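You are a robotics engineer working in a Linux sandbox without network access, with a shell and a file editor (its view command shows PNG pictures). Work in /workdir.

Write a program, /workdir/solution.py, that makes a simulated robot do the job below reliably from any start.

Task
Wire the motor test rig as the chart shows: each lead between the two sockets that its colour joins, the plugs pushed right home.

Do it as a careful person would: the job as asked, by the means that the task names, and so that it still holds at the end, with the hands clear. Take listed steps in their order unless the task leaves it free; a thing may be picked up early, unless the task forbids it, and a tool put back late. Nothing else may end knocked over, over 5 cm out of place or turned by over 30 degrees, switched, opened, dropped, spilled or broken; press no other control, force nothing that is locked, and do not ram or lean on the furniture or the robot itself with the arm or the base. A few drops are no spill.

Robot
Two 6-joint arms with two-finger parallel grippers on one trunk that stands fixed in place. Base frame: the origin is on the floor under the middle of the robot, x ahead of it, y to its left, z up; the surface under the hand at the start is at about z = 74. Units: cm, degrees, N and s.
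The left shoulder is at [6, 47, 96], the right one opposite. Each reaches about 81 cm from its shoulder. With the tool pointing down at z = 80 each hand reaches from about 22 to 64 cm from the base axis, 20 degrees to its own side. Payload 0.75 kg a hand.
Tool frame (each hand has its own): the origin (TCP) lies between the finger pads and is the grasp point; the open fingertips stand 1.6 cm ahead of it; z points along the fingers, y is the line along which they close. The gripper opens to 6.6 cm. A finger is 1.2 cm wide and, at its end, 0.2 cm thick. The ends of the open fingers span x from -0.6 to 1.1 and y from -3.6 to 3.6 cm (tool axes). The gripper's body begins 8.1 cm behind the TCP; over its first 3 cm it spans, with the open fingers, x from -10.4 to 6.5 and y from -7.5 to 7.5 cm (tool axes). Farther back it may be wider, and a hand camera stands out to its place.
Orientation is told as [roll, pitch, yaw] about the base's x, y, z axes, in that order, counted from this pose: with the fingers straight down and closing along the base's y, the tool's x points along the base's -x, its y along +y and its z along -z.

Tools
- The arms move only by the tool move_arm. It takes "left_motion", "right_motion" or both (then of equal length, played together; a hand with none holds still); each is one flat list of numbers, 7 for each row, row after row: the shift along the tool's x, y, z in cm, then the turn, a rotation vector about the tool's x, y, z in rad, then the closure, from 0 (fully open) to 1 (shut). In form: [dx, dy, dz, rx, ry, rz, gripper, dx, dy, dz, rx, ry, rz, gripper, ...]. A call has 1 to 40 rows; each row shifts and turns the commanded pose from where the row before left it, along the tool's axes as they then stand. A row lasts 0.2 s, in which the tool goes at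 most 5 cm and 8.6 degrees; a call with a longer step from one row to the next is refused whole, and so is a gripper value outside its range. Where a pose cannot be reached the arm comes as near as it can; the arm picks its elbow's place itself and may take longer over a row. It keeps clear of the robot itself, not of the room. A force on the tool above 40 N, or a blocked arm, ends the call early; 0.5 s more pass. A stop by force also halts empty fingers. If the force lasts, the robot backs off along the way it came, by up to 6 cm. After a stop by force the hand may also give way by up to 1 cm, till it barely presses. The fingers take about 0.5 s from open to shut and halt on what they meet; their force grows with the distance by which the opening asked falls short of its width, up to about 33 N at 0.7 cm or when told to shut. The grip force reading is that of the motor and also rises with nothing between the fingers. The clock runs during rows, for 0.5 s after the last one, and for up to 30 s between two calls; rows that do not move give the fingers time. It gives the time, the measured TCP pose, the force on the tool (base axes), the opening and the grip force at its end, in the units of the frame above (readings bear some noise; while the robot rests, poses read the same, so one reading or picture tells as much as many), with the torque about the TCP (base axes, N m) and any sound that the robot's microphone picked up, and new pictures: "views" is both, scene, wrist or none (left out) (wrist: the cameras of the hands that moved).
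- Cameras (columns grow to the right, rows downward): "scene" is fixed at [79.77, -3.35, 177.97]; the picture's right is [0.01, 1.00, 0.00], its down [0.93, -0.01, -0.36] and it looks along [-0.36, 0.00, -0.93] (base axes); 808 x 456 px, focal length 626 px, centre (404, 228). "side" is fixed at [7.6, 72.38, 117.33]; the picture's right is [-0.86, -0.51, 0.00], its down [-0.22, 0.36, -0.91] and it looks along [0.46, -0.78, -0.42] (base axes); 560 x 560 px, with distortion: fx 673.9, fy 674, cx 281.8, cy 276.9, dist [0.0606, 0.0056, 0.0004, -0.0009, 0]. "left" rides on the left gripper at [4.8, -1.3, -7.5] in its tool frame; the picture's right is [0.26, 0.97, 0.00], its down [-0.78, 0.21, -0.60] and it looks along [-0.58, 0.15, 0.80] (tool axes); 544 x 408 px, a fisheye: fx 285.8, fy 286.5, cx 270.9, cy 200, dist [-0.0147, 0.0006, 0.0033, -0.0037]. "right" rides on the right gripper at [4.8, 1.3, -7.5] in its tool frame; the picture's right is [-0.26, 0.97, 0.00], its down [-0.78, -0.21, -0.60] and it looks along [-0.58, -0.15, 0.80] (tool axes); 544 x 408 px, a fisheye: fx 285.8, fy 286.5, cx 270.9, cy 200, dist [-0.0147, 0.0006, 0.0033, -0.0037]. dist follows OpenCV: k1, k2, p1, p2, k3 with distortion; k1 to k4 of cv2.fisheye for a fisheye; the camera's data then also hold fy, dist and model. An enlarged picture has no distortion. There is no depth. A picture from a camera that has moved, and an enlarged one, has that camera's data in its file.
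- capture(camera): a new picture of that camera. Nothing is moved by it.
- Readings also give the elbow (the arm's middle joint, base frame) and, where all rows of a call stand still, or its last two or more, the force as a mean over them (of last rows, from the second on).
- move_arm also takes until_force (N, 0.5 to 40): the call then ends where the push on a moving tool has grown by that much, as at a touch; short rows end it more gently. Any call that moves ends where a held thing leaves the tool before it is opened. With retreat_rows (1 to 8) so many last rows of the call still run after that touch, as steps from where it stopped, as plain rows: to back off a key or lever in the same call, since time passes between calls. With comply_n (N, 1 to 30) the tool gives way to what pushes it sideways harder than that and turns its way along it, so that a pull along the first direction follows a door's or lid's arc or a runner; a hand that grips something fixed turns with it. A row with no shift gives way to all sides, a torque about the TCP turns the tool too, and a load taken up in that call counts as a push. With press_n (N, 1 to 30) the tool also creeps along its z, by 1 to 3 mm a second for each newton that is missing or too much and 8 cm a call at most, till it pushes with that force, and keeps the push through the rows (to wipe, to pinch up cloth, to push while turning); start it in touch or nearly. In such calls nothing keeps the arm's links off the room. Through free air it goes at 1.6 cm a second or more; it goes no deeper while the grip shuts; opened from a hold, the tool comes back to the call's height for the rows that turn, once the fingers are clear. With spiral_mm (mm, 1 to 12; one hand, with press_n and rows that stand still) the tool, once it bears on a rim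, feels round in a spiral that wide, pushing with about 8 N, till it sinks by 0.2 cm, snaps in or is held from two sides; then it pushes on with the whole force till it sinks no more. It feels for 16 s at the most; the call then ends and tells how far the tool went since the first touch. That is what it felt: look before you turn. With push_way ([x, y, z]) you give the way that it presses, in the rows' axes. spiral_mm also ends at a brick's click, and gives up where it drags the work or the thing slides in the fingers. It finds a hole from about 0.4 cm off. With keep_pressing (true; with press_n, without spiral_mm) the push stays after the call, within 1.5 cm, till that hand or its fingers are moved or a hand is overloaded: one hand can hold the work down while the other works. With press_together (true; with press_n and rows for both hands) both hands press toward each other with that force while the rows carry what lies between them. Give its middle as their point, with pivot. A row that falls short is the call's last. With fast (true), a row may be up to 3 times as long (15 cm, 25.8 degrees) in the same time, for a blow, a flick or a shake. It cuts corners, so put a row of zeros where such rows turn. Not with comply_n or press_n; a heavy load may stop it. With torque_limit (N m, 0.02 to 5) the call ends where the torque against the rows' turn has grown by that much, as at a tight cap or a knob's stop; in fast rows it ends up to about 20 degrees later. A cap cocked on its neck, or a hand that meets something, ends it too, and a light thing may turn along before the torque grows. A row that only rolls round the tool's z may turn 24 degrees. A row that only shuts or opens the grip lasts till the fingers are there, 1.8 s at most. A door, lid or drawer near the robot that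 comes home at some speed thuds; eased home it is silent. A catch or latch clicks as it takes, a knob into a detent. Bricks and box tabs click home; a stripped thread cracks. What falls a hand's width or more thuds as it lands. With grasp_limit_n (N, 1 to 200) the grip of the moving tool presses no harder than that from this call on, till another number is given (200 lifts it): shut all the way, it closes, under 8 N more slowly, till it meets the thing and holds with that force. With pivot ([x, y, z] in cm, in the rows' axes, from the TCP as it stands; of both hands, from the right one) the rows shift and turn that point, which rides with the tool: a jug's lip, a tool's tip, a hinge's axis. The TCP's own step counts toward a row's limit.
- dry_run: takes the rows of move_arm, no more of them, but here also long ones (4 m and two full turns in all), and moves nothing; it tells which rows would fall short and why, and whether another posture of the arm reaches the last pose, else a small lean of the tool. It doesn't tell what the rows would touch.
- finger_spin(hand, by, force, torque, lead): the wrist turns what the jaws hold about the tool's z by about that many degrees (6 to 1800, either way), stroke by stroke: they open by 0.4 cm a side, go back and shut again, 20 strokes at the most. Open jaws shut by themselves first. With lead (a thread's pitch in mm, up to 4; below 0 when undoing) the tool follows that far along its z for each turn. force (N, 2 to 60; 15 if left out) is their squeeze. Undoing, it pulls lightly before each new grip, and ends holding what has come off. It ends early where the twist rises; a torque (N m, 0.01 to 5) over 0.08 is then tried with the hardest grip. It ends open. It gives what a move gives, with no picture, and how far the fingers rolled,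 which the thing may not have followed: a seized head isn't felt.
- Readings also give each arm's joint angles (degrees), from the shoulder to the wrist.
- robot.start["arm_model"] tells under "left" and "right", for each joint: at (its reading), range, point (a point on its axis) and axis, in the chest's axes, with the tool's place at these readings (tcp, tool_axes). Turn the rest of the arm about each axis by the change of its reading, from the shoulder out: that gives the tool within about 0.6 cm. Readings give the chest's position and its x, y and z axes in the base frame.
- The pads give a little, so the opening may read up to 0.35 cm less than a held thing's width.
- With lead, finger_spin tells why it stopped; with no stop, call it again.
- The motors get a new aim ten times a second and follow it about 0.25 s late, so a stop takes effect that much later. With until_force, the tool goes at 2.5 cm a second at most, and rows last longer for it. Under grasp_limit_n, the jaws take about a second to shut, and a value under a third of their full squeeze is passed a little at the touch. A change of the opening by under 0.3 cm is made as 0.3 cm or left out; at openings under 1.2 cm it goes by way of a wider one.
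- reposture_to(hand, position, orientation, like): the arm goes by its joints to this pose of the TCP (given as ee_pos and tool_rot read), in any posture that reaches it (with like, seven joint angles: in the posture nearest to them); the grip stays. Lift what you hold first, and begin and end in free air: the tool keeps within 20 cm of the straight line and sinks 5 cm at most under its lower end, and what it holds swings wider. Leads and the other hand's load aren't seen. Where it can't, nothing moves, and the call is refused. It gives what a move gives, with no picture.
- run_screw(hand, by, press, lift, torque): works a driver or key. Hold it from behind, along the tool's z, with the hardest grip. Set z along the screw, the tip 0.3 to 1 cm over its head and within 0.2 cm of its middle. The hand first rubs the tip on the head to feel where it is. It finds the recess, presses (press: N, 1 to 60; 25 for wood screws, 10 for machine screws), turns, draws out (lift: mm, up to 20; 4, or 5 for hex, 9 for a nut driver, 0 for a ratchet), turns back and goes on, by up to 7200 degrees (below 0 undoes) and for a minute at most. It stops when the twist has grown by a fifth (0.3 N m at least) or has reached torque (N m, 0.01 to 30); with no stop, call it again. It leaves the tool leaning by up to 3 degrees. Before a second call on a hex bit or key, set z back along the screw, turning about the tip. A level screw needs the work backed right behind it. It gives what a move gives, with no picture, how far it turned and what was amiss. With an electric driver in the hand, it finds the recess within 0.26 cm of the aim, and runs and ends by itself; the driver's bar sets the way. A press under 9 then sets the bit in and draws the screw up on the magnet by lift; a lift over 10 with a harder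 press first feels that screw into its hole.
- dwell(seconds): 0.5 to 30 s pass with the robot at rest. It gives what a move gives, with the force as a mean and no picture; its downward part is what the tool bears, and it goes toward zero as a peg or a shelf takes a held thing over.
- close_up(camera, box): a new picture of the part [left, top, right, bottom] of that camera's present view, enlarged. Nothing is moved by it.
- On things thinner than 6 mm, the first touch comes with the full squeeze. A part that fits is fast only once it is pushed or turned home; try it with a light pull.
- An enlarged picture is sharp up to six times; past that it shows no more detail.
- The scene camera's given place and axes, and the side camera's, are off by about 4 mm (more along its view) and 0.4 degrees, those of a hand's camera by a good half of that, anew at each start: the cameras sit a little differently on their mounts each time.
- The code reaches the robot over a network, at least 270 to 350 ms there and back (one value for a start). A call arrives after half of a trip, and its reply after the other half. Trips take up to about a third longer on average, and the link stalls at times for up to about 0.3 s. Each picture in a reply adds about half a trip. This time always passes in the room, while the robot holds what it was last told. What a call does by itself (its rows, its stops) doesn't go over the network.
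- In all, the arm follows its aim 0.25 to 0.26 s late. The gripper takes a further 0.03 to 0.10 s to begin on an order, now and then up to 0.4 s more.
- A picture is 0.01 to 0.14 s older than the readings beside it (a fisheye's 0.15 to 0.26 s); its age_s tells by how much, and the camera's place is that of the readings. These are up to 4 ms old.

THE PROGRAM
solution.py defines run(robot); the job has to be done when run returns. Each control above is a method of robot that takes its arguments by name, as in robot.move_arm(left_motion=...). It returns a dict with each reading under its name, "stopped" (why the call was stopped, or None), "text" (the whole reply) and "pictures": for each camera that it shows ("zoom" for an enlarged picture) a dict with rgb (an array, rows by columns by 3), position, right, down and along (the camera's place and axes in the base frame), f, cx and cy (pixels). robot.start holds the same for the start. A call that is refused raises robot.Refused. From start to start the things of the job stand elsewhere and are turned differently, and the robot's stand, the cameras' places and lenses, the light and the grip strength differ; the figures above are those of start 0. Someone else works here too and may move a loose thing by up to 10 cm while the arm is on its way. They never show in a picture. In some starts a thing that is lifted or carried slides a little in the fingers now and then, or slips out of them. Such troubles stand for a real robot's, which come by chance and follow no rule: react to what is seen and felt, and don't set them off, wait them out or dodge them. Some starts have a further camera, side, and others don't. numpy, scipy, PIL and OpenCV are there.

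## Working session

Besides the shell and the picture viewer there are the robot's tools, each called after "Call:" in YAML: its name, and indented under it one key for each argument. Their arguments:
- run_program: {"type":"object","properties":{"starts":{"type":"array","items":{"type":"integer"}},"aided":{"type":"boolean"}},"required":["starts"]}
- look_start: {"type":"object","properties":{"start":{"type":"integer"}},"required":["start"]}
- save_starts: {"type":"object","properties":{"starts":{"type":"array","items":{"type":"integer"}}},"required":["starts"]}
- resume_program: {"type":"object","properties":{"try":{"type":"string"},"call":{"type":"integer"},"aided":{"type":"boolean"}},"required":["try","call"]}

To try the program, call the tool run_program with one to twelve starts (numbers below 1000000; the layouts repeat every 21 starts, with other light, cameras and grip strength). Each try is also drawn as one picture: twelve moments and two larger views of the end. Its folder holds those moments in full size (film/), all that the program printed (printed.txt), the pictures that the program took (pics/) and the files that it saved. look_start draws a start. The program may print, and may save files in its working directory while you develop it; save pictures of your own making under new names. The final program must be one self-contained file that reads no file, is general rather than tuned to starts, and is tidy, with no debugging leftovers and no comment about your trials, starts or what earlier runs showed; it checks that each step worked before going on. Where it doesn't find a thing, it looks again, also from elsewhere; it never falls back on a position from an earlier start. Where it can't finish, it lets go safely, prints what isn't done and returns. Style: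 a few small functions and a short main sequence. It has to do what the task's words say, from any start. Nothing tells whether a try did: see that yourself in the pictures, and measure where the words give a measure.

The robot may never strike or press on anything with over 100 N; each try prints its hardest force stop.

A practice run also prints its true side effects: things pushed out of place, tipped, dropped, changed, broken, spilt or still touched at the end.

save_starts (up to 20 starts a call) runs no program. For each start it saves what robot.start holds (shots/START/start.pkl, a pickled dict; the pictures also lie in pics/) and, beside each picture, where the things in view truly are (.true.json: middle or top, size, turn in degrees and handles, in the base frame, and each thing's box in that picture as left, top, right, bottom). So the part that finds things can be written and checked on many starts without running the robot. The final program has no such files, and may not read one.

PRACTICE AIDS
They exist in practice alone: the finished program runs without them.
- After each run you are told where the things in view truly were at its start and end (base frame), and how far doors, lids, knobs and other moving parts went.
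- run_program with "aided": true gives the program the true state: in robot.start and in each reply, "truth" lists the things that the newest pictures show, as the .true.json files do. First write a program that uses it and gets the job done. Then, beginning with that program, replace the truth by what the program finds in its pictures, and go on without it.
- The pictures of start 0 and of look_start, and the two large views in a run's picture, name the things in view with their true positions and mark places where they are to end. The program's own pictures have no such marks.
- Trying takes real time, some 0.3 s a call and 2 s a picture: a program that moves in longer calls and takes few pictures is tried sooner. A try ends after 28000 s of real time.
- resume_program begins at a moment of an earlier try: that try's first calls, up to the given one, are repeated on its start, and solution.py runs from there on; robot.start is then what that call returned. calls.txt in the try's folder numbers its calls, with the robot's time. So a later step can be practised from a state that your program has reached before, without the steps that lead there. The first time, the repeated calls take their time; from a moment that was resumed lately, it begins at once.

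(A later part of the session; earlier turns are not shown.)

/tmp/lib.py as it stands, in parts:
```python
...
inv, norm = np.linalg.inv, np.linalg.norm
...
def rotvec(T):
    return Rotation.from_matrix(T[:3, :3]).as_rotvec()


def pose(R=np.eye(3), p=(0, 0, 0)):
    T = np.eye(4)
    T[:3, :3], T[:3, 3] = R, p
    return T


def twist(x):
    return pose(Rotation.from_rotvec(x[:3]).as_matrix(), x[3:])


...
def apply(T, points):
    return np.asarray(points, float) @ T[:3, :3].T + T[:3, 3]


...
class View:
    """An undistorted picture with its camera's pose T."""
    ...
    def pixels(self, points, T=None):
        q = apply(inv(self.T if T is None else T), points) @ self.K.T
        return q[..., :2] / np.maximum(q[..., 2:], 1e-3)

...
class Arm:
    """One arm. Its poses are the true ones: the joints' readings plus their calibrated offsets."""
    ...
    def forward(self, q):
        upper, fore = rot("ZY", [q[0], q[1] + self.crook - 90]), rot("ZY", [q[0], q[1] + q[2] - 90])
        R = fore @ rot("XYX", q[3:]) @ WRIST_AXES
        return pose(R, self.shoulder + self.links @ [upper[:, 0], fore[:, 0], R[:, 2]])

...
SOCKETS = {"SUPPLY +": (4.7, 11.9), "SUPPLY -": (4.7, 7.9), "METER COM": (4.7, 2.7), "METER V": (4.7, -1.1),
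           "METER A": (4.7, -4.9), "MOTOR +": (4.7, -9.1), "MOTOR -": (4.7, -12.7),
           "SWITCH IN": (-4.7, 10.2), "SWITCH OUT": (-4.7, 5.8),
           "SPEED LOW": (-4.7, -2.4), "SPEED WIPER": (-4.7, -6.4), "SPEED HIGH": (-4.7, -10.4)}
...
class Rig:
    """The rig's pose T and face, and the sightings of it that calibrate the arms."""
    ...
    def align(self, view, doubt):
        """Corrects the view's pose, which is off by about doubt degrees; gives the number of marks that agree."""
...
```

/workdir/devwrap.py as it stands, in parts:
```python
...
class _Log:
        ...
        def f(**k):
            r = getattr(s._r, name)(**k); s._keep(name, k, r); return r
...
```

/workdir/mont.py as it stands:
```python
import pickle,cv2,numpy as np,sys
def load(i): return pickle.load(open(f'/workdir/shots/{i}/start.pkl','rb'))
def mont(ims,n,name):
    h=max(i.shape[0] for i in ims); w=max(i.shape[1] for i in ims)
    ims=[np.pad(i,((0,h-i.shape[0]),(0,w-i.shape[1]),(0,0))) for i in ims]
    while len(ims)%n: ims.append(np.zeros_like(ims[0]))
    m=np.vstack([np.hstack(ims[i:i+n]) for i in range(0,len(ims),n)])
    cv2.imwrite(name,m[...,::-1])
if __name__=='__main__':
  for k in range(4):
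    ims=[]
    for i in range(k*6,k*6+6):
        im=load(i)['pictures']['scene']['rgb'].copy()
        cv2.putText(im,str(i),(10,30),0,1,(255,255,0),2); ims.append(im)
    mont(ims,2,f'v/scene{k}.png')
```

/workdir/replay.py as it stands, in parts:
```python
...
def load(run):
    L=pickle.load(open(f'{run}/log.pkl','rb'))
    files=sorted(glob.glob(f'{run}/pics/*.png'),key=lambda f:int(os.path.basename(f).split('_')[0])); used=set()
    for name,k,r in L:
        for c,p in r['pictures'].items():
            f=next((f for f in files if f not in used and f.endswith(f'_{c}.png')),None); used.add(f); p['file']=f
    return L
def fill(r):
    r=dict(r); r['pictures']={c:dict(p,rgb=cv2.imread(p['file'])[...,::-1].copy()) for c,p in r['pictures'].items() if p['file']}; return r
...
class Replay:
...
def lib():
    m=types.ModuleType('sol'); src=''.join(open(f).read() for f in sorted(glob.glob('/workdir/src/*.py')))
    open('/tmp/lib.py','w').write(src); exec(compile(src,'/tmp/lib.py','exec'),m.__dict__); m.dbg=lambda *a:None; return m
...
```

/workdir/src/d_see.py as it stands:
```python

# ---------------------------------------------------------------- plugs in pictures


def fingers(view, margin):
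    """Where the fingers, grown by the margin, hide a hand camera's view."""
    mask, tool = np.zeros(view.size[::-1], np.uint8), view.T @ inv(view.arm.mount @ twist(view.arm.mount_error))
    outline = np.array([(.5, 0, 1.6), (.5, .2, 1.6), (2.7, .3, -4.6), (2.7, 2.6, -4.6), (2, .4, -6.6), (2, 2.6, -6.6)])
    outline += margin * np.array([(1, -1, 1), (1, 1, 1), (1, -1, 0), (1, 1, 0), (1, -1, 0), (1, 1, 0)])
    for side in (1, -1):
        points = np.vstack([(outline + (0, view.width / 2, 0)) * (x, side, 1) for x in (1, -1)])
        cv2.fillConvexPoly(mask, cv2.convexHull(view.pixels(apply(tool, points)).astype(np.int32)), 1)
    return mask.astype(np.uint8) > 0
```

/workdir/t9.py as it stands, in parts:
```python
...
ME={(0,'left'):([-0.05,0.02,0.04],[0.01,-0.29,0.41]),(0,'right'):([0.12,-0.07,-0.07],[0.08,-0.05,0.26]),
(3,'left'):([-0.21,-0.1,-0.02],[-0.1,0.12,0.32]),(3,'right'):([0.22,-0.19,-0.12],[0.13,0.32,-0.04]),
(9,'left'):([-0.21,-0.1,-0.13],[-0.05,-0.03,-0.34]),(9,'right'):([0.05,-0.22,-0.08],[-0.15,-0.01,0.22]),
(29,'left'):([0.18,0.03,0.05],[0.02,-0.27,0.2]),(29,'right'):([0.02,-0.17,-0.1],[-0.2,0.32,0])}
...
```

View /workdir/v/m.png

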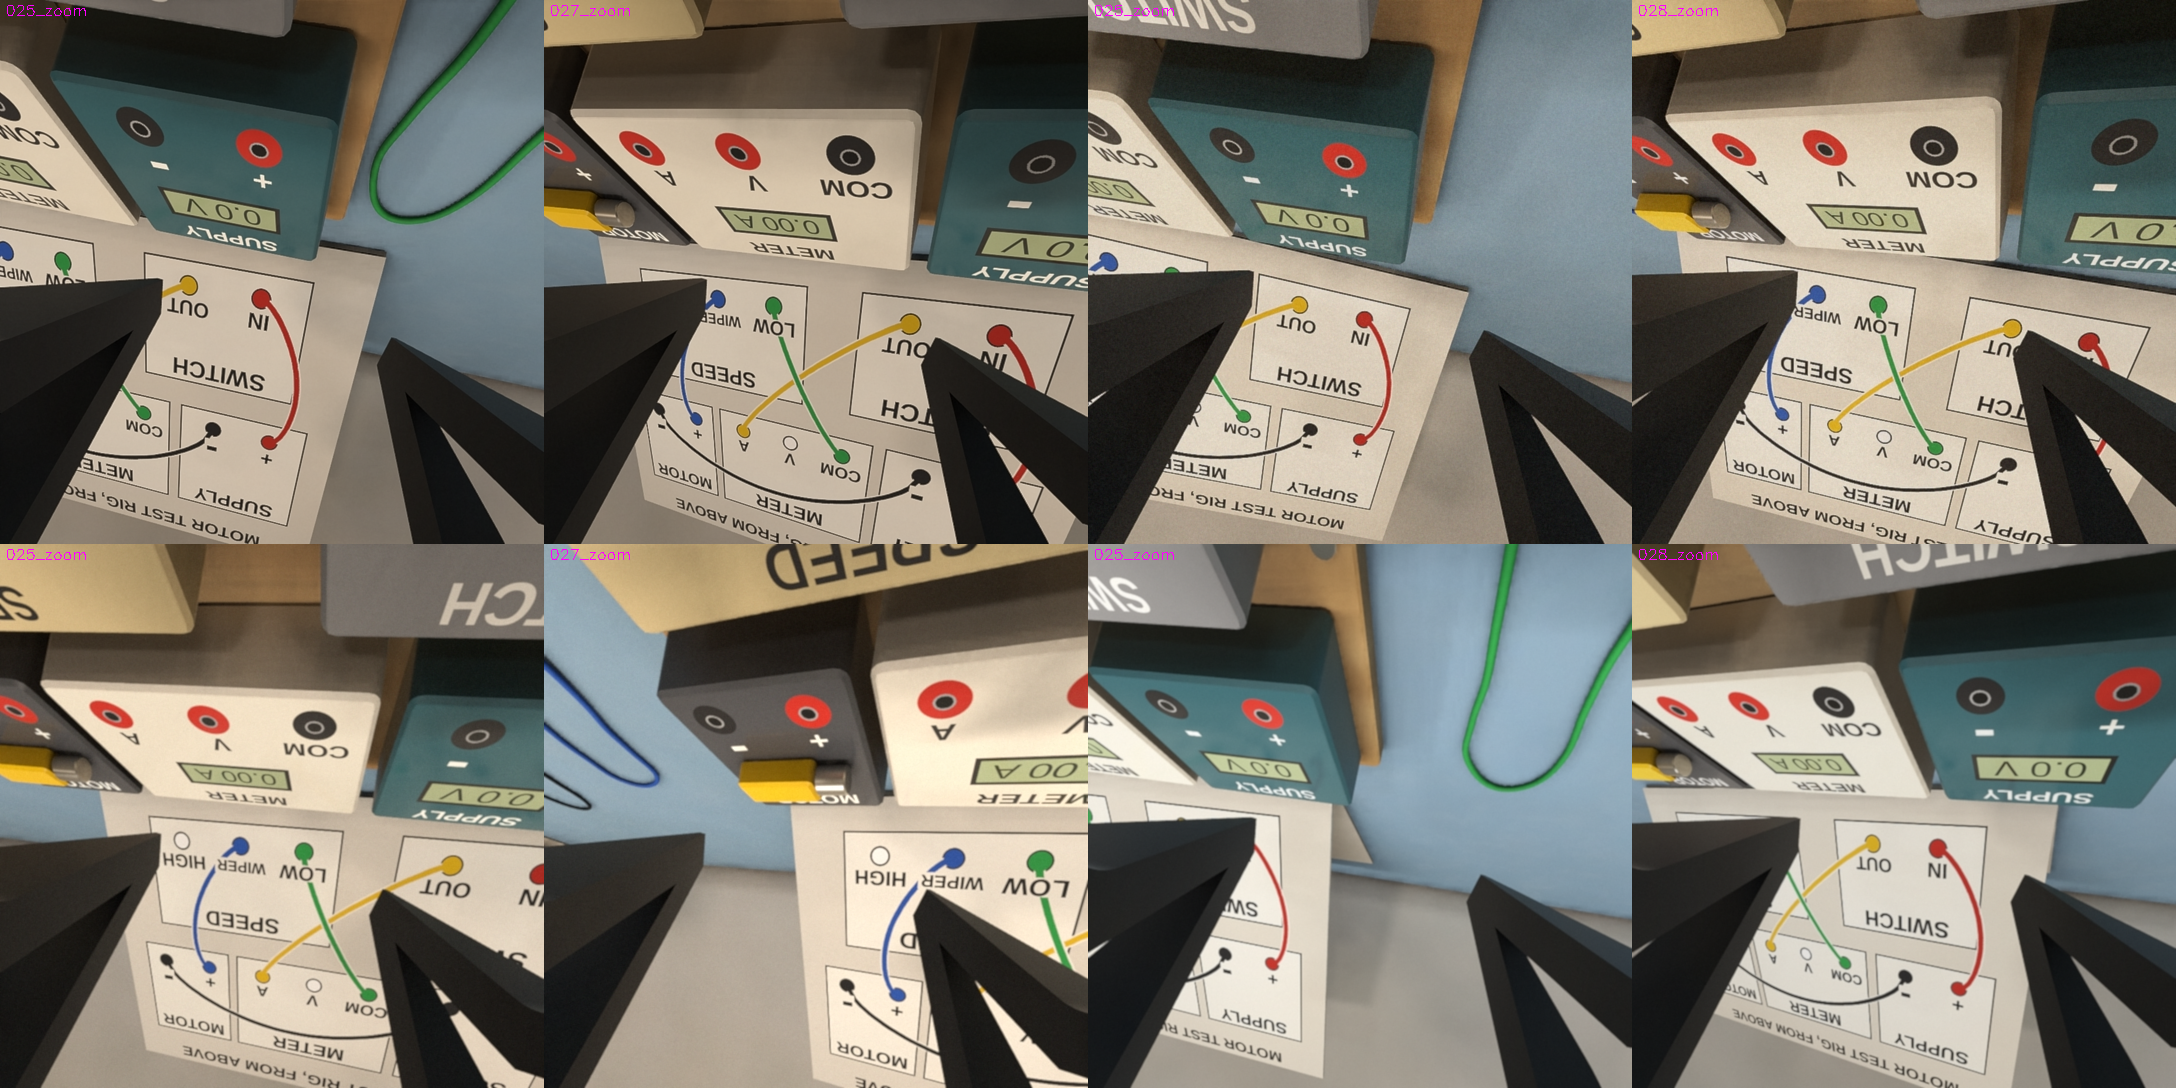

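```bash
cd /workdir && cat > t11.py <<'EOF'
from replay import *
import pickle,time
m=lib(); inv=m.inv
out=pickle.load(open('cal2.pkl','rb'))
res={}
for s,y in ((0,-10.1),(3,-5.1),(9,-15.1),(29,-0.1)):
    r=Replay(f'runs/008_start{s}')
    arms={h:m.Arm(r,h) for h in('left','right')}
    rig=m.Rig(m.pose(p=(49.3,y,78)),list(arms.values()))
    t=time.time()
    for d in out[s]:
        if d['n']<18: d['n2']=0; continue
        v=m.View(fill(r.L[d['i']][2])['pictures']['zoom']); v.T=d['T0']
        d['n2']=rig.align(v,7); d['T2']=v.T
    print(s,[d['n2'] for d in out[s]],time.time()-t)
    E=np.array([np.r_[np.degrees(m.rotvec(inv(d['T'])@d['T2'])),(d['T2']-d['T'])[:3,3]] for d in out[s] if d['n2']>=7]); print(E.mean(0),E.std(0))
pickle.dump(out,open('cal2.pkl','wb'))
EOF
python3 t11.py
```

```text
0 [12, 10, 12, 8, 10, 12, 10, 10, 10, 10, 9, 12, 12, 11, 7, 12, 11, 12, 9, 12, 3, 12, 12, 12, 12, 7, 11, 9, 10, 11, 12, 12, 12, 12, 12, 8, 12, 9, 10, 10, 10, 12, 9, 8, 11, 12, 10, 12, 9, 9, 10, 9] 11.373706817626953
[-0.03 -0.1   0.07  0.09  0.06 -0.02] [0.28 0.38 0.17 0.18 0.09 0.12]
3 [12, 8, 12, 9, 9, 9, 12, 11, 11, 12, 9, 12, 9, 11, 11, 12, 12, 9, 8, 9, 12, 9, 3, 10, 10, 12, 10, 12, 12, 10, 12, 11, 11, 10, 12, 9, 9, 9, 10, 10, 8, 11, 6, 7, 8, 8, 11, 10, 10, 11, 10, 9] 9.625988721847534
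[ 0.06 -0.2   0.01  0.05  0.08 -0.02] [0.24 0.35 0.17 0.19 0.1  0.12]
9 [12, 10, 11, 10, 10, 11, 12, 10, 12, 8, 10, 9, 11, 10, 7, 11, 12, 10, 12, 11, 3, 12, 12, 12, 11, 12, 12, 12, 10, 12, 12, 9, 11, 9, 11, 8, 0, 11, 10, 12, 11, 9, 10, 6, 11, 7, 8, 9, 10, 9, 10, 9] 9.77620005607605
[-0.01 -0.16 -0.01  0.03  0.04 -0.06] [0.22 0.34 0.14 0.19 0.09 0.12]
29 [9, 12, 8, 11, 11, 12, 12, 11, 11, 9, 10, 9, 9, 12, 7, 10, 12, 10, 10, 10, 10, 11, 11, 8, 12, 6, 12, 12, 12, 11, 10, 10, 9, 11, 10, 9, 12, 10, 10, 10, 10, 11, 8, 11, 10, 10, 12, 11, 11, 10, 12, 12] 11.597036123275757
[ 0.01 -0.21  0.01  0.05  0.08  0.  ] [0.24 0.28 0.15 0.16 0.09 0.11]
```

```bash
cd /workdir && cat > t12.py <<'EOF'
from replay import *
import pickle,sys
from scipy.optimize import least_squares
m=lib(); inv=m.inv
out=pickle.load(open('cal2.pkl','rb'))
P=np.array([(x,y,0) for x,y in m.SOCKETS.values()])
for s,yy in ((0,-10.1),(3,-5.1),(9,-15.1),(29,-0.1)):
    r=Replay(f'runs/008_start{s}')
    arms={h:m.Arm(r,h) for h in('left','right')}
    rig=m.Rig(m.pose(p=(49.3,yy,78)),list(arms.values())); rig.face=cv2.imread('face.png')[...,::-1].copy()
    D={h:[d for d in out[s] if d['h']==h and d['n']>=18] for h in arms}
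    for h in arms:
        for d in D[h]:
            v=m.View(fill(r.L[d['i']][2])['pictures']['zoom']); d['v']=v
            px=v.pixels(P+(49.3,yy,78),d['T']); ok=((px>0)&(px<544)).all(1); d['P']=P[ok]+(49.3,yy,78); d['px']=px[ok]
    for mode in ('free','zpin','shift','tilt','links'):
        def res(x,pr=True):
            r=[]; C=m.pose(p=(49.3,yy,78)); W=C@m.twist([0,0,x[0],x[1],x[2],x[3] if mode!='zpin' else .15])@inv(C)
            for k,h in enumerate(arms):
                y=x[4+k*20:24+k*20]; arm=arms[h]
                B=np.eye(4); L=arm.links.copy()
                if mode=='shift': B=m.pose(p=y[12:15])
                if mode=='tilt': B=m.pose(p=arm.shoulder)@m.twist([y[12]*.01,y[13]*.01,0,0,0,0])@m.pose(p=-arm.shoulder)
                if mode=='links': arm.links=L+y[12:15]*.3
                for d in D[h]:
                    T=inv(W)@B@arm.forward(d['q']+y[:6])@arm.mount@m.twist(y[6:12])
                    r.append((d['v'].pixels(d['P'],T)-d['px']).ravel())
                arm.links=L
            if pr: r.append(2*x/np.r_[.01,1,1,.3,np.tile(np.r_[1.5,1,1,3,3,3,[.004]*3,[.25]*3,[.5]*8],2)])
            return np.concatenate(r)
        x=least_squares(res,np.zeros(44),max_nfev=6,x_scale='jac').x; R=res(x,False)
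        print(s,mode,'rms px',R.std().round(2),'max',np.abs(R).max().round(1),'W',np.degrees(x[0]).round(2),x[1:4])
        for k in(0,1): y=x[4+k*20:24+k*20]; print('    dq',y[:6],'mount',np.degrees(y[6:9]),y[9:12],y[12:15])
EOF
time python3 t12.py
```

```text
0 free rms px 10.14 max 35.7 W 0.03 [-0.04  0.02 -0.01]
    dq [-0.01 -0.04 -0.05 -0.03 -0.1   0.19] mount [ 0.02 -0.08  0.04] [-0.04 -0.01 -0.06] [-0.  0.  0.]
    dq [-0.02 -0.02 -0.04  0.02 -0.12 -0.06] mount [0.04 0.03 0.02] [ 0.01 -0.03 -0.04] [0. 0. 0.]
0 zpin rms px 10.22 max 32.1 W 0.03 [-0.04  0.01 -0.  ]
    dq [-0.01 -0.04 -0.05 -0.03 -0.1   0.18] mount [ 0.02 -0.08  0.04] [-0.04 -0.01 -0.06] [ 0. -0. -0.]
    dq [-0.02 -0.02 -0.04  0.03 -0.11 -0.06] mount [0.04 0.03 0.02] [ 0.01 -0.02 -0.04] [0. 0. 0.]
0 shift rms px 10.03 max 36.4 W 0.03 [-0.03  0.01 -0.  ]
    dq [-0.01 -0.03 -0.04 -0.03 -0.09  0.17] mount [ 0.02 -0.07  0.04] [-0.04 -0.01 -0.06] [ 0.02 -0.06  0.03]
    dq [-0.02 -0.02 -0.04  0.02 -0.11 -0.06] mount [0.04 0.03 0.01] [ 0.01 -0.03 -0.04] [ 0.04  0.02 -0.02]
0 tilt rms px 10.1 max 36.2 W 0.03 [-0.04  0.02 -0.  ]
    dq [-0.01 -0.04 -0.05 -0.03 -0.09  0.18] mount [ 0.02 -0.08  0.04] [-0.04 -0.01 -0.06] [-0.07 -0.07 -0.  ]
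    dq [-0.02 -0.02 -0.04  0.02 -0.12 -0.06] mount [0.04 0.03 0.02] [ 0.01 -0.03 -0.04] [ 0.   -0.02  0.  ]
0 links rms px 9.91 max 36.5 W 0.03 [-0.03  0.01 -0.  ]
    dq [-0.01 -0.03 -0.04 -0.03 -0.08  0.16] mount [ 0.02 -0.07  0.04] [-0.03 -0.01 -0.05] [ 0.14  0.23 -0.09]
    dq [-0.02 -0.01 -0.03  0.02 -0.1  -0.05] mount [0.04 0.03 0.01] [ 0.01 -0.02 -0.03] [ 0.08  0.24 -0.  ]
3 free rms px 7.11 max 34.4 W 0.14 [ 0.01  0.02 -0.03]
    dq [-0.02 -0.02 -0.03 -0.12 -0.05  0.21] mount [ 0.06 -0.09  0.05] [-0.03 -0.03 -0.05] [ 0. -0. -0.]
    dq [ 0.   -0.01  0.01  0.09  0.05  0.26] mount [ 0.02 -0.1   0.04] [-0.04 -0.01 -0.  ] [0. 0. 0.]
3 zpin rms px 7.33 max 35.6 W 0.14 [0.01 0.02 0.  ]
    dq [-0.02 -0.03 -0.03 -0.12 -0.05  0.21] mount [ 0.06 -0.09  0.05] [-0.03 -0.03 -0.05] [-0.  0.  0.]
    dq [ 0.01 -0.02  0.    0.09  0.05  0.24] mount [ 0.02 -0.1   0.04] [-0.04 -0.01 -0.01] [0. 0. 0.]
3 shift rms px 7.09 max 33.7 W 0.14 [ 0.01  0.02 -0.03]
    dq [-0.02 -0.02 -0.02 -0.12 -0.04  0.2 ] mount [ 0.06 -0.08  0.05] [-0.03 -0.03 -0.04] [ 0.   -0.03  0.02]
    dq [ 0.   -0.01  0.01  0.08  0.05  0.25] mount [ 0.02 -0.1   0.04] [-0.04 -0.01 -0.  ] [-0.02 -0.01  0.03]
3 tilt rms px 7.09 max 34.1 W 0.14 [ 0.01  0.02 -0.03]
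    dq [-0.02 -0.02 -0.02 -0.12 -0.04  0.21] mount [ 0.06 -0.08  0.05] [-0.03 -0.03 -0.04] [-0.05 -0.03  0.  ]
    dq [ 0.   -0.01  0.01  0.08  0.05  0.25] mount [ 0.02 -0.1   0.04] [-0.04 -0.01 -0.  ] [ 0.04 -0.02  0.  ]
3 links rms px 7.09 max 33.9 W 0.14 [ 0.01  0.02 -0.03]
    dq [-0.02 -0.02 -0.02 -0.12 -0.04  0.2 ] mount [ 0.06 -0.08  0.05] [-0.03 -0.03 -0.04] [ 0.08  0.11 -0.01]
    dq [ 0.   -0.01  0.01  0.08  0.05  0.25] mount [ 0.02 -0.1   0.04] [-0.04 -0.01 -0.  ] [-0.02 -0.16  0.07]
9 free rms px 10.8 max 70.5 W -0.0 [-0.02 -0.02  0.06]
    dq [ 0.04  0.03  0.03  0.09  0.04 -0.21] mount [-0.04  0.06 -0.13] [0.02 0.03 0.06] [ 0.  0. -0.]
    dq [-0.02  0.03 -0.01 -0.11 -0.07  0.16] mount [-0.04 -0.02  0.14] [-0.    0.02  0.01] [0. 0. 0.]
9 zpin rms px 10.55 max 70.4 W 0.0 [-0.02 -0.02  0.  ]
    dq [ 0.04  0.03  0.03  0.09  0.04 -0.22] mount [-0.05  0.06 -0.15] [0.02 0.03 0.06] [-0. -0.  0.]
    dq [-0.02  0.03 -0.01 -0.11 -0.07  0.18] mount [-0.05 -0.02  0.15] [-0.    0.02  0.01] [0. 0. 0.]
9 shift rms px 10.68 max 70.9 W 0.0 [-0.02 -0.02  0.05]
    dq [ 0.03  0.03  0.03  0.08  0.03 -0.19] mount [-0.04  0.05 -0.12] [0.02 0.02 0.06] [ 0.02  0.06 -0.04]
    dq [-0.02  0.03 -0.01 -0.1  -0.06  0.15] mount [-0.04 -0.02  0.13] [-0.    0.02  0.01] [ 0.01 -0.01 -0.06]
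9 tilt rms px 10.71 max 71.1 W -0.0 [-0.02 -0.02  0.05]
    dq [ 0.04  0.03  0.03  0.08  0.04 -0.2 ] mount [-0.04  0.05 -0.13] [0.02 0.02 0.06] [0.06 0.04 0.  ]
    dq [-0.02  0.03 -0.01 -0.1  -0.07  0.15] mount [-0.04 -0.01  0.13] [-0.    0.02  0.01] [-0.11  0.08  0.  ]
9 links rms px 10.75 max 69.4 W 0.0 [-0.02 -0.02  0.05]
    dq [ 0.04  0.03  0.03  0.08  0.03 -0.2 ] mount [-0.04  0.05 -0.13] [0.02 0.02 0.06] [-0.1  -0.1   0.06]
    dq [-0.02  0.03 -0.01 -0.1  -0.06  0.16] mount [-0.04 -0.02  0.13] [-0.    0.02  0.01] [-0.02  0.14 -0.07]
29 free rms px 4.56 max 20.8 W 0.15 [-0.    0.04  0.02]
    dq [-0.02 -0.01 -0.03 -0.01 -0.1   0.27] mount [ 0.04 -0.13  0.02] [-0.05 -0.02 -0.01] [-0. -0.  0.]
    dq [-0.02  0.02  0.02 -0.03  0.03  0.16] mount [-0.05 -0.09 -0.02] [-0.04  0.03  0.04] [0. 0. 0.]
29 zpin rms px 4.52 max 21.2 W 0.14 [-0.01  0.04  0.  ]
    dq [-0.03 -0.02 -0.04 -0.02 -0.1   0.28] mount [ 0.03 -0.13  0.02] [-0.05 -0.02 -0.02] [-0.  0. -0.]
    dq [-0.01  0.01  0.02 -0.02  0.03  0.15] mount [-0.05 -0.08 -0.02] [-0.04  0.03  0.04] [0. 0. 0.]
29 shift rms px 4.5 max 20.5 W 0.14 [-0.    0.04  0.02]
    dq [-0.02 -0.01 -0.03 -0.01 -0.1   0.26] mount [ 0.03 -0.12  0.02] [-0.05 -0.02 -0.01] [ 0.01 -0.05 -0.02]
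    dq [-0.01  0.02  0.02 -0.03  0.03  0.15] mount [-0.04 -0.08 -0.02] [-0.04  0.02  0.04] [-0.01 -0.03 -0.01]
29 tilt rms px 4.56 max 20.8 W 0.14 [-0.    0.04  0.02]
    dq [-0.02 -0.01 -0.03 -0.01 -0.1   0.27] mount [ 0.04 -0.13  0.02] [-0.05 -0.02 -0.01] [-0.02  0.    0.  ]
    dq [-0.02  0.02  0.02 -0.03  0.03  0.16] mount [-0.05 -0.09 -0.02] [-0.04  0.03  0.04] [-0.04  0.03  0.  ]
29 links rms px 4.45 max 19.9 W 0.13 [-0.    0.04  0.02]
    dq [-0.02 -0.01 -0.03 -0.01 -0.09  0.25] mount [ 0.03 -0.12  0.02] [-0.05 -0.02 -0.01] [0.08 0.25 0.08]
    dq [-0.02  0.02  0.02 -0.03  0.03  0.15] mount [-0.04 -0.08 -0.01] [-0.04  0.02  0.04] [-0.07 -0.08 -0.02]
real	0m22.824s
user	0m32.146s
sys	0m0.289s
```

```bash
cd /workdir && sed -i "s/max_nfev=6,x_scale='jac'/method='lm',max_nfev=250,ftol=1e-4/" t12.py && time python3 t12.py
```

```text
0 free rms px 0.35 max 1.8 W 0.15 [ 1.31 -0.14  0.12]
    dq [-0.23  0.57 -0.39  0.73 -3.47  1.48] mount [-0.02  0.03  0.04] [-0.   -0.16  0.17] [0. 0. 0.]
    dq [-0.55  0.28 -0.17  0.87 -3.33 -1.01] mount [ 0.08 -0.05 -0.05] [ 0.06 -0.11  0.32] [0. 0. 0.]
0 zpin rms px 0.35 max 1.8 W 0.15 [ 1.31 -0.14  0.  ]
    dq [-0.23  0.53 -0.38  0.73 -3.46  1.48] mount [-0.02  0.04  0.04] [-0.   -0.16  0.17] [0. 0. 0.]
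    dq [-0.55  0.25 -0.16  0.87 -3.32 -1.01] mount [ 0.08 -0.05 -0.05] [ 0.06 -0.11  0.32] [0. 0. 0.]
0 shift rms px 0.31 max 1.3 W 0.17 [ 1.07 -0.14  0.06]
    dq [-0.44  0.55 -0.4   0.74 -3.52  1.36] mount [-0.01  0.04  0.04] [-0.02 -0.18  0.21] [-0.1   0.2  -0.05]
    dq [-0.38  0.2  -0.16  0.87 -3.35 -0.94] mount [ 0.08 -0.05 -0.05] [ 0.07 -0.12  0.34] [-0.17 -0.16 -0.11]
0 tilt rms px 0.31 max 1.7 W 0.12 [ 1.32 -0.17  0.11]
    dq [-0.31  0.51 -0.4   0.72 -3.49  1.43] mount [-0.02  0.03  0.03] [-0.01 -0.17  0.17] [ 0.34 -0.29  0.  ]
    dq [-0.56  0.09 -0.15  0.88 -3.31 -0.98] mount [ 0.08 -0.06 -0.06] [ 0.07 -0.11  0.31] [-0.31  0.15  0.  ]
0 links rms px 0.29 max 1.4 W 0.29 [1.16 0.03 0.2 ]
    dq [-0.25  0.5  -0.37  0.73 -3.55  1.42] mount [-0.02  0.03  0.04] [-0.01 -0.11  0.1 ] [-0.47 -0.48  0.18]
    dq [-0.33  0.16 -0.17  0.88 -3.3  -0.97] mount [ 0.08 -0.05 -0.05] [ 0.07 -0.05  0.25] [-0.22  0.02  0.27]
3 free rms px 0.3 max 1.3 W -0.46 [-0.13 -0.4   0.15]
    dq [ 0.58 -0.21  0.04 -2.74 -0.37  2.61] mount [-0.16 -0.08 -0.03] [-0.14  0.13  0.31] [0. 0. 0.]
    dq [-1.59 -0.18  0.3   2.81  1.75  2.19] mount [ 0.14 -0.13 -0.1 ] [0.14 0.18 0.09] [0. 0. 0.]
3 zpin rms px 0.3 max 1.3 W -0.46 [-0.13 -0.4   0.  ]
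    dq [ 0.58 -0.21  0.04 -2.74 -0.37  2.61] mount [-0.16 -0.08 -0.03] [-0.14  0.13  0.31] [0. 0. 0.]
    dq [-1.59 -0.19  0.3   2.81  1.75  2.19] mount [ 0.14 -0.13 -0.1 ] [0.14 0.18 0.09] [0. 0. 0.]
3 shift rms px 0.2 max 1.2 W -0.22 [-0.24 -0.21  0.08]
    dq [ 0.56 -0.39  0.04 -2.77 -0.39  2.52] mount [-0.16 -0.08 -0.03] [-0.15  0.12  0.35] [-0.14  0.28 -0.25]
    dq [-1.1  -0.13  0.26  2.82  1.69  2.32] mount [ 0.18 -0.12 -0.09] [0.16 0.17 0.13] [ 0.2  -0.23  0.01]
3 tilt rms px 0.29 max 1.2 W -0.42 [-0.11 -0.38  0.18]
    dq [ 0.6  -0.35  0.07 -2.75 -0.37  2.6 ] mount [-0.15 -0.08 -0.03] [-0.14  0.13  0.32] [0.13 0.05 0.  ]
    dq [-1.54 -0.04  0.26  2.81  1.74  2.22] mount [ 0.15 -0.14 -0.1 ] [0.14 0.19 0.08] [-0.02 -0.37  0.  ]
3 links rms px 0.26 max 1.2 W -0.43 [-0.29 -0.35  0.24]
    dq [ 0.5  -0.29  0.04 -2.74 -0.41  2.58] mount [-0.13 -0.08 -0.03] [-0.14  0.19  0.26] [-0.43 -0.26  0.11]
    dq [-1.46 -0.26  0.31  2.81  1.71  2.24] mount [ 0.16 -0.14 -0.1 ] [0.15 0.19 0.09] [-0.19 -0.29 -0.05]
9 free rms px 0.29 max 1.5 W 1.03 [0.31 0.55 0.04]
    dq [ 0.71  0.02  0.48  0.38  0.6  -3.17] mount [-0.21 -0.12 -0.11] [-0.07 -0.   -0.35] [0. 0. 0.]
    dq [ 1.93  0.34 -0.01 -2.88 -2.63  4.16] mount [ 0.1  -0.19 -0.1 ] [-0.17  0.04  0.19] [0. 0. 0.]
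9 zpin rms px 0.29 max 1.4 W 1.03 [0.31 0.55 0.  ]
    dq [ 0.71 -0.06  0.48  0.38  0.62 -3.17] mount [-0.21 -0.12 -0.11] [-0.07  0.01 -0.35] [0. 0. 0.]
    dq [ 1.92  0.21  0.01 -2.88 -2.58  4.16] mount [ 0.11 -0.18 -0.09] [-0.18  0.04  0.19] [0. 0. 0.]
9 shift rms px 0.28 max 1.4 W 0.54 [0.2  0.17 0.02]
    dq [ 0.29  0.03  0.5   0.39  0.61 -3.14] mount [-0.21 -0.13 -0.11] [-0.06  0.01 -0.36] [ 0.37 -0.08 -0.02]
    dq [ 1.38  0.34 -0.01 -2.88 -2.61  4.13] mount [ 0.1  -0.19 -0.09] [-0.18  0.04  0.19] [-0.42  0.04 -0.03]
9 tilt rms px 0.24 max 1.4 W 0.98 [0.37 0.54 0.12]
    dq [ 0.66  0.08  0.48  0.37  0.58 -3.21] mount [-0.21 -0.13 -0.11] [-0.07 -0.02 -0.34] [ 0.17 -0.6   0.  ]
    dq [ 1.91  0.38 -0.02 -2.88 -2.63  4.18] mount [ 0.11 -0.19 -0.1 ] [-0.17  0.04  0.2 ] [-0.01 -0.25  0.  ]
9 links rms px 0.28 max 1.5 W 0.98 [0.31 0.48 0.03]
    dq [ 0.68  0.04  0.47  0.38  0.62 -3.16] mount [-0.21 -0.12 -0.11] [-0.07 -0.05 -0.29] [ 0.13  0.1  -0.24]
    dq [ 1.87  0.32 -0.   -2.88 -2.63  4.16] mount [ 0.1 -0.2 -0.1] [-0.17  0.06  0.15] [-0.18 -0.    0.1 ]
29 free rms px 0.27 max 1.2 W -0.32 [ 0.29 -0.47  0.11]
    dq [-0.64  0.39 -0.21  0.43 -1.97  2.09] mount [0.24 0.03 0.04] [-0.01 -0.16  0.12] [0. 0. 0.]
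    dq [-0.63 -0.08  0.26  0.17  0.13  0.74] mount [-0.04 -0.15 -0.08] [-0.23  0.26  0.03] [0. 0. 0.]
29 zpin rms px 0.27 max 1.2 W -0.32 [ 0.3  -0.47  0.  ]
    dq [-0.63  0.35 -0.2   0.43 -1.96  2.09] mount [0.24 0.03 0.04] [-0.01 -0.16  0.12] [0. 0. 0.]
    dq [-0.63 -0.12  0.27  0.17  0.14  0.74] mount [-0.04 -0.15 -0.08] [-0.23  0.26  0.03] [0. 0. 0.]
29 shift rms px 0.25 max 1.2 W -0.13 [ 0.21 -0.28  0.05]
    dq [-0.54  0.46 -0.24  0.43 -2.    2.04] mount [0.25 0.02 0.03] [-0.01 -0.17  0.14] [-0.18  0.13  0.02]
    dq [-0.35 -0.19  0.27  0.18  0.13  0.79] mount [-0.03 -0.14 -0.08] [-0.23  0.25  0.05] [ 0.13 -0.06 -0.15]
29 tilt rms px 0.22 max 0.9 W -0.4 [ 0.32 -0.49  0.14]
    dq [-0.72  0.39 -0.22  0.43 -1.97  2.05] mount [0.26 0.02 0.03] [-0.01 -0.16  0.13] [ 0.34 -0.44  0.  ]
    dq [-0.68 -0.22  0.28  0.18  0.14  0.75] mount [-0.04 -0.14 -0.08] [-0.23  0.26  0.04] [-0.03  0.18  0.  ]
29 links rms px 0.25 max 1.1 W -0.25 [ 0.22 -0.37  0.14]
    dq [-0.62  0.37 -0.2   0.43 -2.02  2.07] mount [0.25 0.03 0.04] [-0.02 -0.12  0.07] [-0.28 -0.3   0.15]
    dq [-0.52 -0.12  0.27  0.18  0.13  0.76] mount [-0.04 -0.15 -0.08] [-0.23  0.24  0.07] [ 0.01  0.01 -0.1 ]
real	0m22.488s
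user	0m21.963s
sys	0m0.261s
```

```bash
cd /workdir && python3 - <<'EOF'
s=open('src/d_see.py').read()
s=s.replace("""    outline = np.array([(.5, 0, 1.6), (.5, .2, 1.6), (2.7, .3, -4.6), (2.7, 2.6, -4.6), (2, .4, -6.6), (2, 2.6, -6.6)])
""","""    outline = np.array([(.5, 0, 1.6), (.5, .2, 1.6), (2.7, .3, -4.6), (2.7, 2.6, -4.6), (2, .4, -6.6), (2, 2.6, -6.6)])
""")
EOF
cat > t13.py <<'EOF'
exec(open('t9.py').read().split('ims=[]')[0])
# finger outline check with calibrated mounts
ims=[]
def outline(v,tool,w,prof):
    res=[]
    for side in (1,-1):
        pts=np.array([(x,side*(w/2+y),z) for x0,x1,y0,y1,z in prof for x in (x0,x1) for y in (y0,y1)])
        res.append(cv2.convexHull(v.pixels(m.apply(tool,pts)).astype(np.float32))[:,0])
    return res
prof=[(-.12,.87,0,.2,1.6),(-2.3,3.0,0,2.6,-4.6),(-1.8,2,0,2.6,-6.6)]
for s,h in ((9,'left'),(9,'right'),(29,'left')):
    r=Replay(f'runs/008_start{s}')
    arm=m.Arm(r,h); D=[d for d in out[s] if d['h']==h]
    v=m.View(fill(r.L[D[0]['i']][2])['pictures']['zoom'])
    med=np.percentile([cv2.imread(d['file'])[...,::-1] for d in D],70,axis=0).astype(np.uint8)
    a,b=ME[s,h]
    tool=v.T@m.inv(arm.mount@m.twist(np.r_[np.radians(a),b]))
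    im=np.clip(med*1.3,0,255).astype(np.uint8).copy()
    cv2.polylines(im,[o.astype(np.int32) for o in outline(v,tool,6.6,prof)],True,(255,0,0)); ims.append(im)
r=Replay('runs/009_start0'); arm=m.Arm(r,'left'); a,b=ME[0,'left']; b=[0,-.22,.3]
for i,w in ((55,2.6),(59,1.04),(67,1.04)):
    while r.L[i][0]!='close_up': i+=1
    v=m.View(fill(r.L[i][2])['pictures']['zoom']); tool=v.T@m.inv(arm.mount@m.twist(np.r_[np.radians(a),b]))
    im=np.clip(v.rgb*1.3,0,255).astype(np.uint8).copy()
    cv2.polylines(im,[o.astype(np.int32) for o in outline(v,tool,w,prof)],True,(0,255,0)); ims.append(im)
mont(ims,3,'v/m.png')
EOF
python3 t13.py
```

```text
(no output)
```

View /workdir/v/m.png

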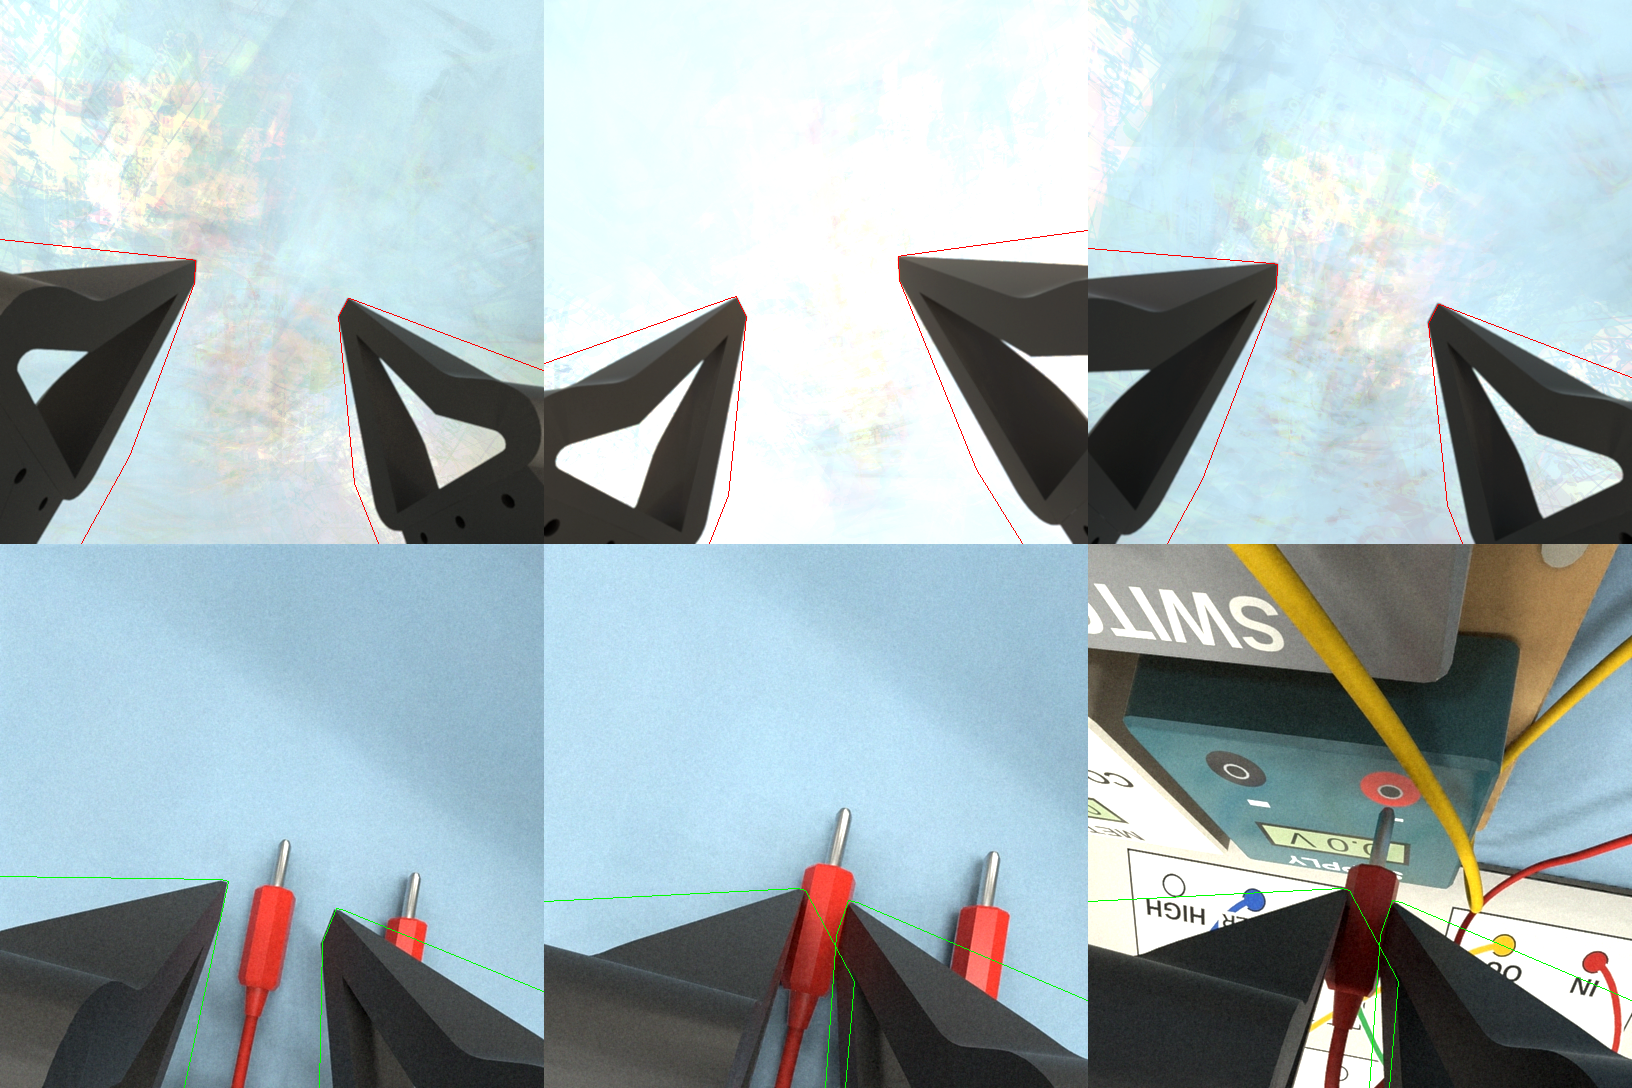

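```bash
cd /workdir && cat > t14.py <<'EOF'
exec(open('t9.py').read().split('ims=[]')[0])
from scipy.optimize import minimize
from scipy.ndimage import binary_fill_holes
data=[]
for s,h in ((9,'left'),(9,'right'),(29,'left')):
    r=Replay(f'runs/008_start{s}')
    arm=m.Arm(r,h); D=[d for d in out[s] if d['h']==h]
    v=m.View(fill(r.L[D[0]['i']][2])['pictures']['zoom'])
    med=np.percentile([cv2.imread(d['file'])[...,::-1] for d in D],70,axis=0).astype(np.uint8)
    a,b=ME[s,h]
    data.append((v,v.T@m.inv(arm.mount@m.twist(np.r_[np.radians(a),b])),6.6,med,binary_fill_holes(med.max(2)<120)))
r=Replay('runs/009_start0'); arm=m.Arm(r,'left'); a,b=ME[0,'left']; b=[0,-.22,.3]
for i,w in ((55,2.6),(59,1.04),(61,1.04)):
    while r.L[i][0]!='close_up': i+=1
    v=m.View(fill(r.L[i][2])['pictures']['zoom']); f=v.rgb.astype(float)
    data.append((v,v.T@m.inv(arm.mount@m.twist(np.r_[np.radians(a),b])),w,v.rgb,cv2.medianBlur(((f.max(2)<88)&(f[...,0]<f[...,1]*1.9+5)).astype(np.uint8),5)>0))
def hulls(x):
    A=[(-.12,0,1.6),(.87,0,1.6),(-.12,.2,1.6),(.87,.2,1.6),(x[0],0,-5),(x[1],0,-5),(x[2],x[3],-5),(x[4],x[5],-5)]
    B=[(xx,y,z) for xx in (x[6],x[7]) for y in (x[8],x[9]) for z in (x[10],-6.6)]
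    return np.array(A),np.array(B)
def draw(v,tool,w,x):
    M=np.zeros((544,544),np.uint8)
    for H in hulls(x):
        for sd in(1,-1):
            cv2.fillConvexPoly(M,cv2.convexHull(np.round(8*v.pixels(m.apply(tool,(H+(0,w/2,0))*(1,sd,1)))).astype(np.int32)),1,shift=3)
    return M>0
def cost(x):
    c=0
    for v,tool,w,_,M in data:
        D=draw(v,tool,w,x); c+=4*(M&~D).sum()+(D&~M).sum()
    return c
o=minimize(cost,[-1.3,1.8,-1.3,2.5,2.3,2.5,-1,2.5,.3,2.6,-4.5],method='Powell',options=dict(xtol=.02,ftol=1e-3,maxfev=2500)); print(o.x,o.fun)
ims=[]
for v,tool,w,rgb,M in data:
    im=np.clip(rgb*1.3,0,255).astype(np.uint8).copy()
    cv2.drawContours(im,cv2.findContours(draw(v,tool,w,o.x).astype(np.uint8),cv2.RETR_LIST,1)[0],-1,(0,255,0)); ims.append(im)
mont(ims,3,'v/m.png')
EOF
python3 t14.py
```

```text
[-1.22 -1.23 -5.62  2.7   2.4   2.74 -2.12  2.86  0.55 12.67 -4.76] 47150
```

View /workdir/v/m.png

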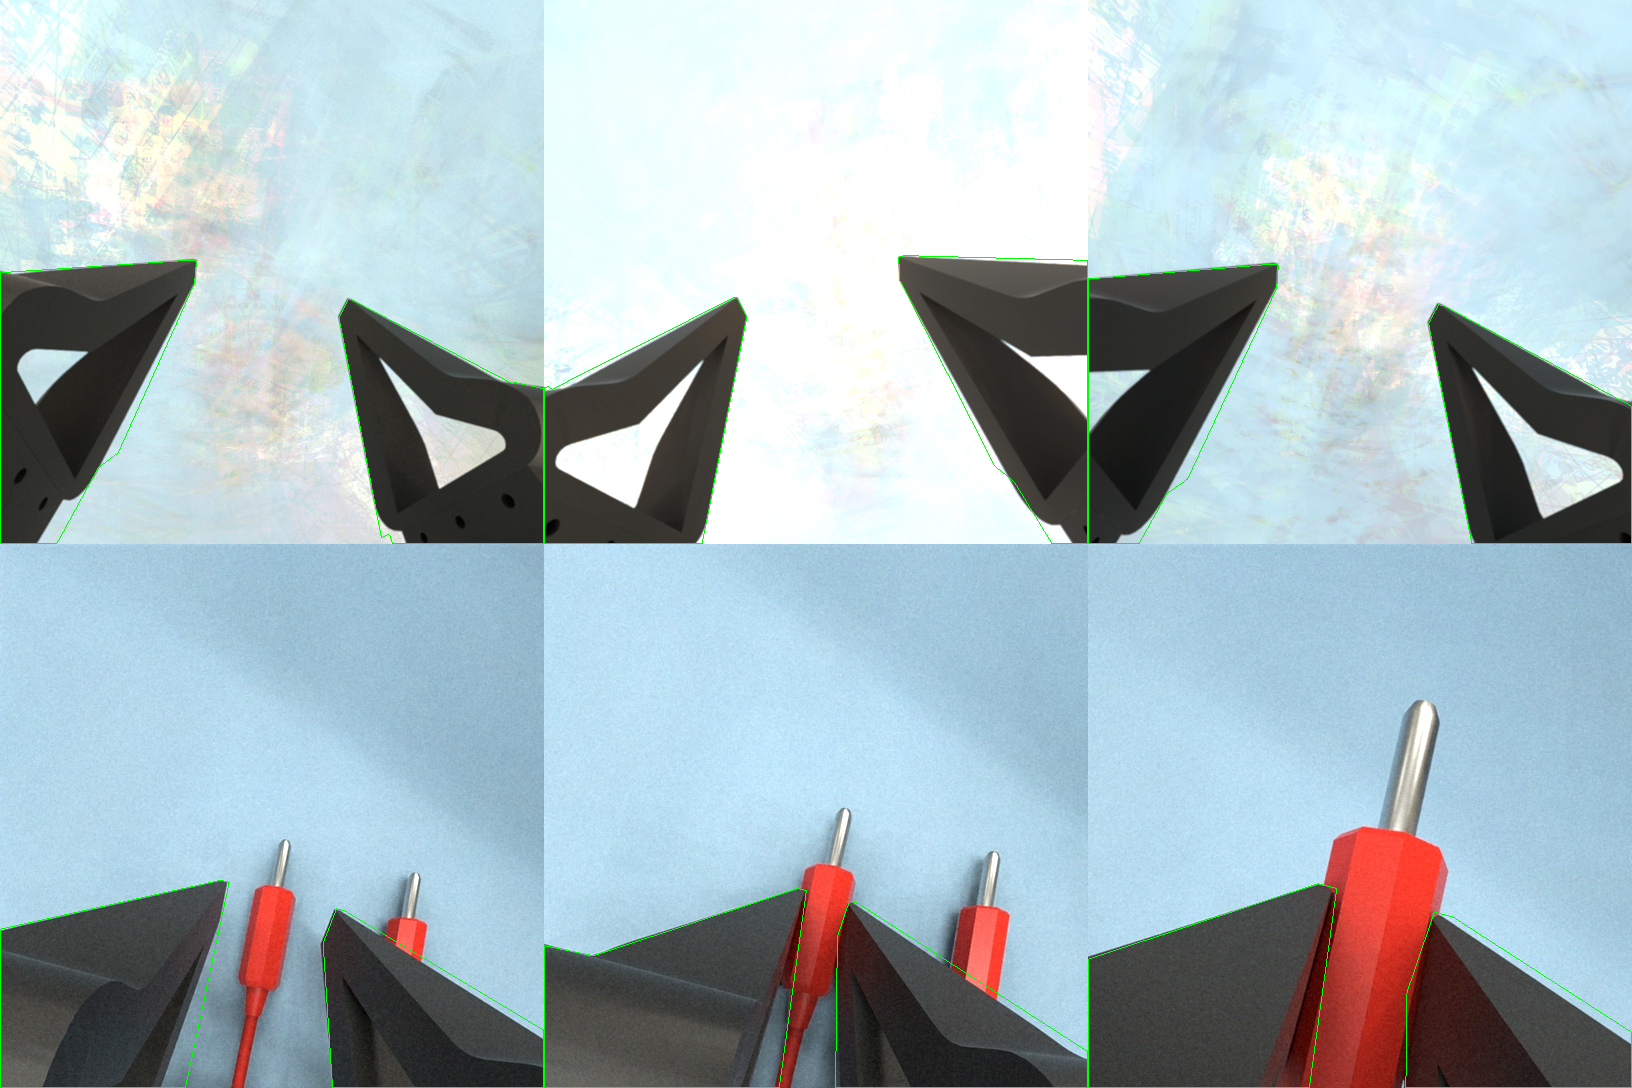

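```bash
cd /workdir && python3 - <<'EOF'
s=open('t14.py').read()
s=s.replace("(x[0],0,-5),(x[1],0,-5),(x[2],x[3],-5),(x[4],x[5],-5)]","(x[0],x[1],-5),(x[2],x[3],-5),(x[4],x[5],-5)]")
s=s.replace("(x[8],x[9])","(x[8],6)").replace("x[10]","x[9]").replace("[-1.3,1.8,-1.3,2.5,2.3,2.5,-1,2.5,.3,2.6,-4.5]","[-1.3,.3,1.8,.6,2.4,2.7,-1.5,2.8,.6,-4.75]")
s=s.replace("(f[...,0]<f[...,1]*1.9+5)","(f[...,0]<f[...,1]*9+5)")
open('t14.py','w').write(s)
EOF
python3 t14.py
```

```text
[-2.51  0.65  1.95  0.33  2.26  2.97 -2.5   2.91  0.67 -4.82] 38799
```

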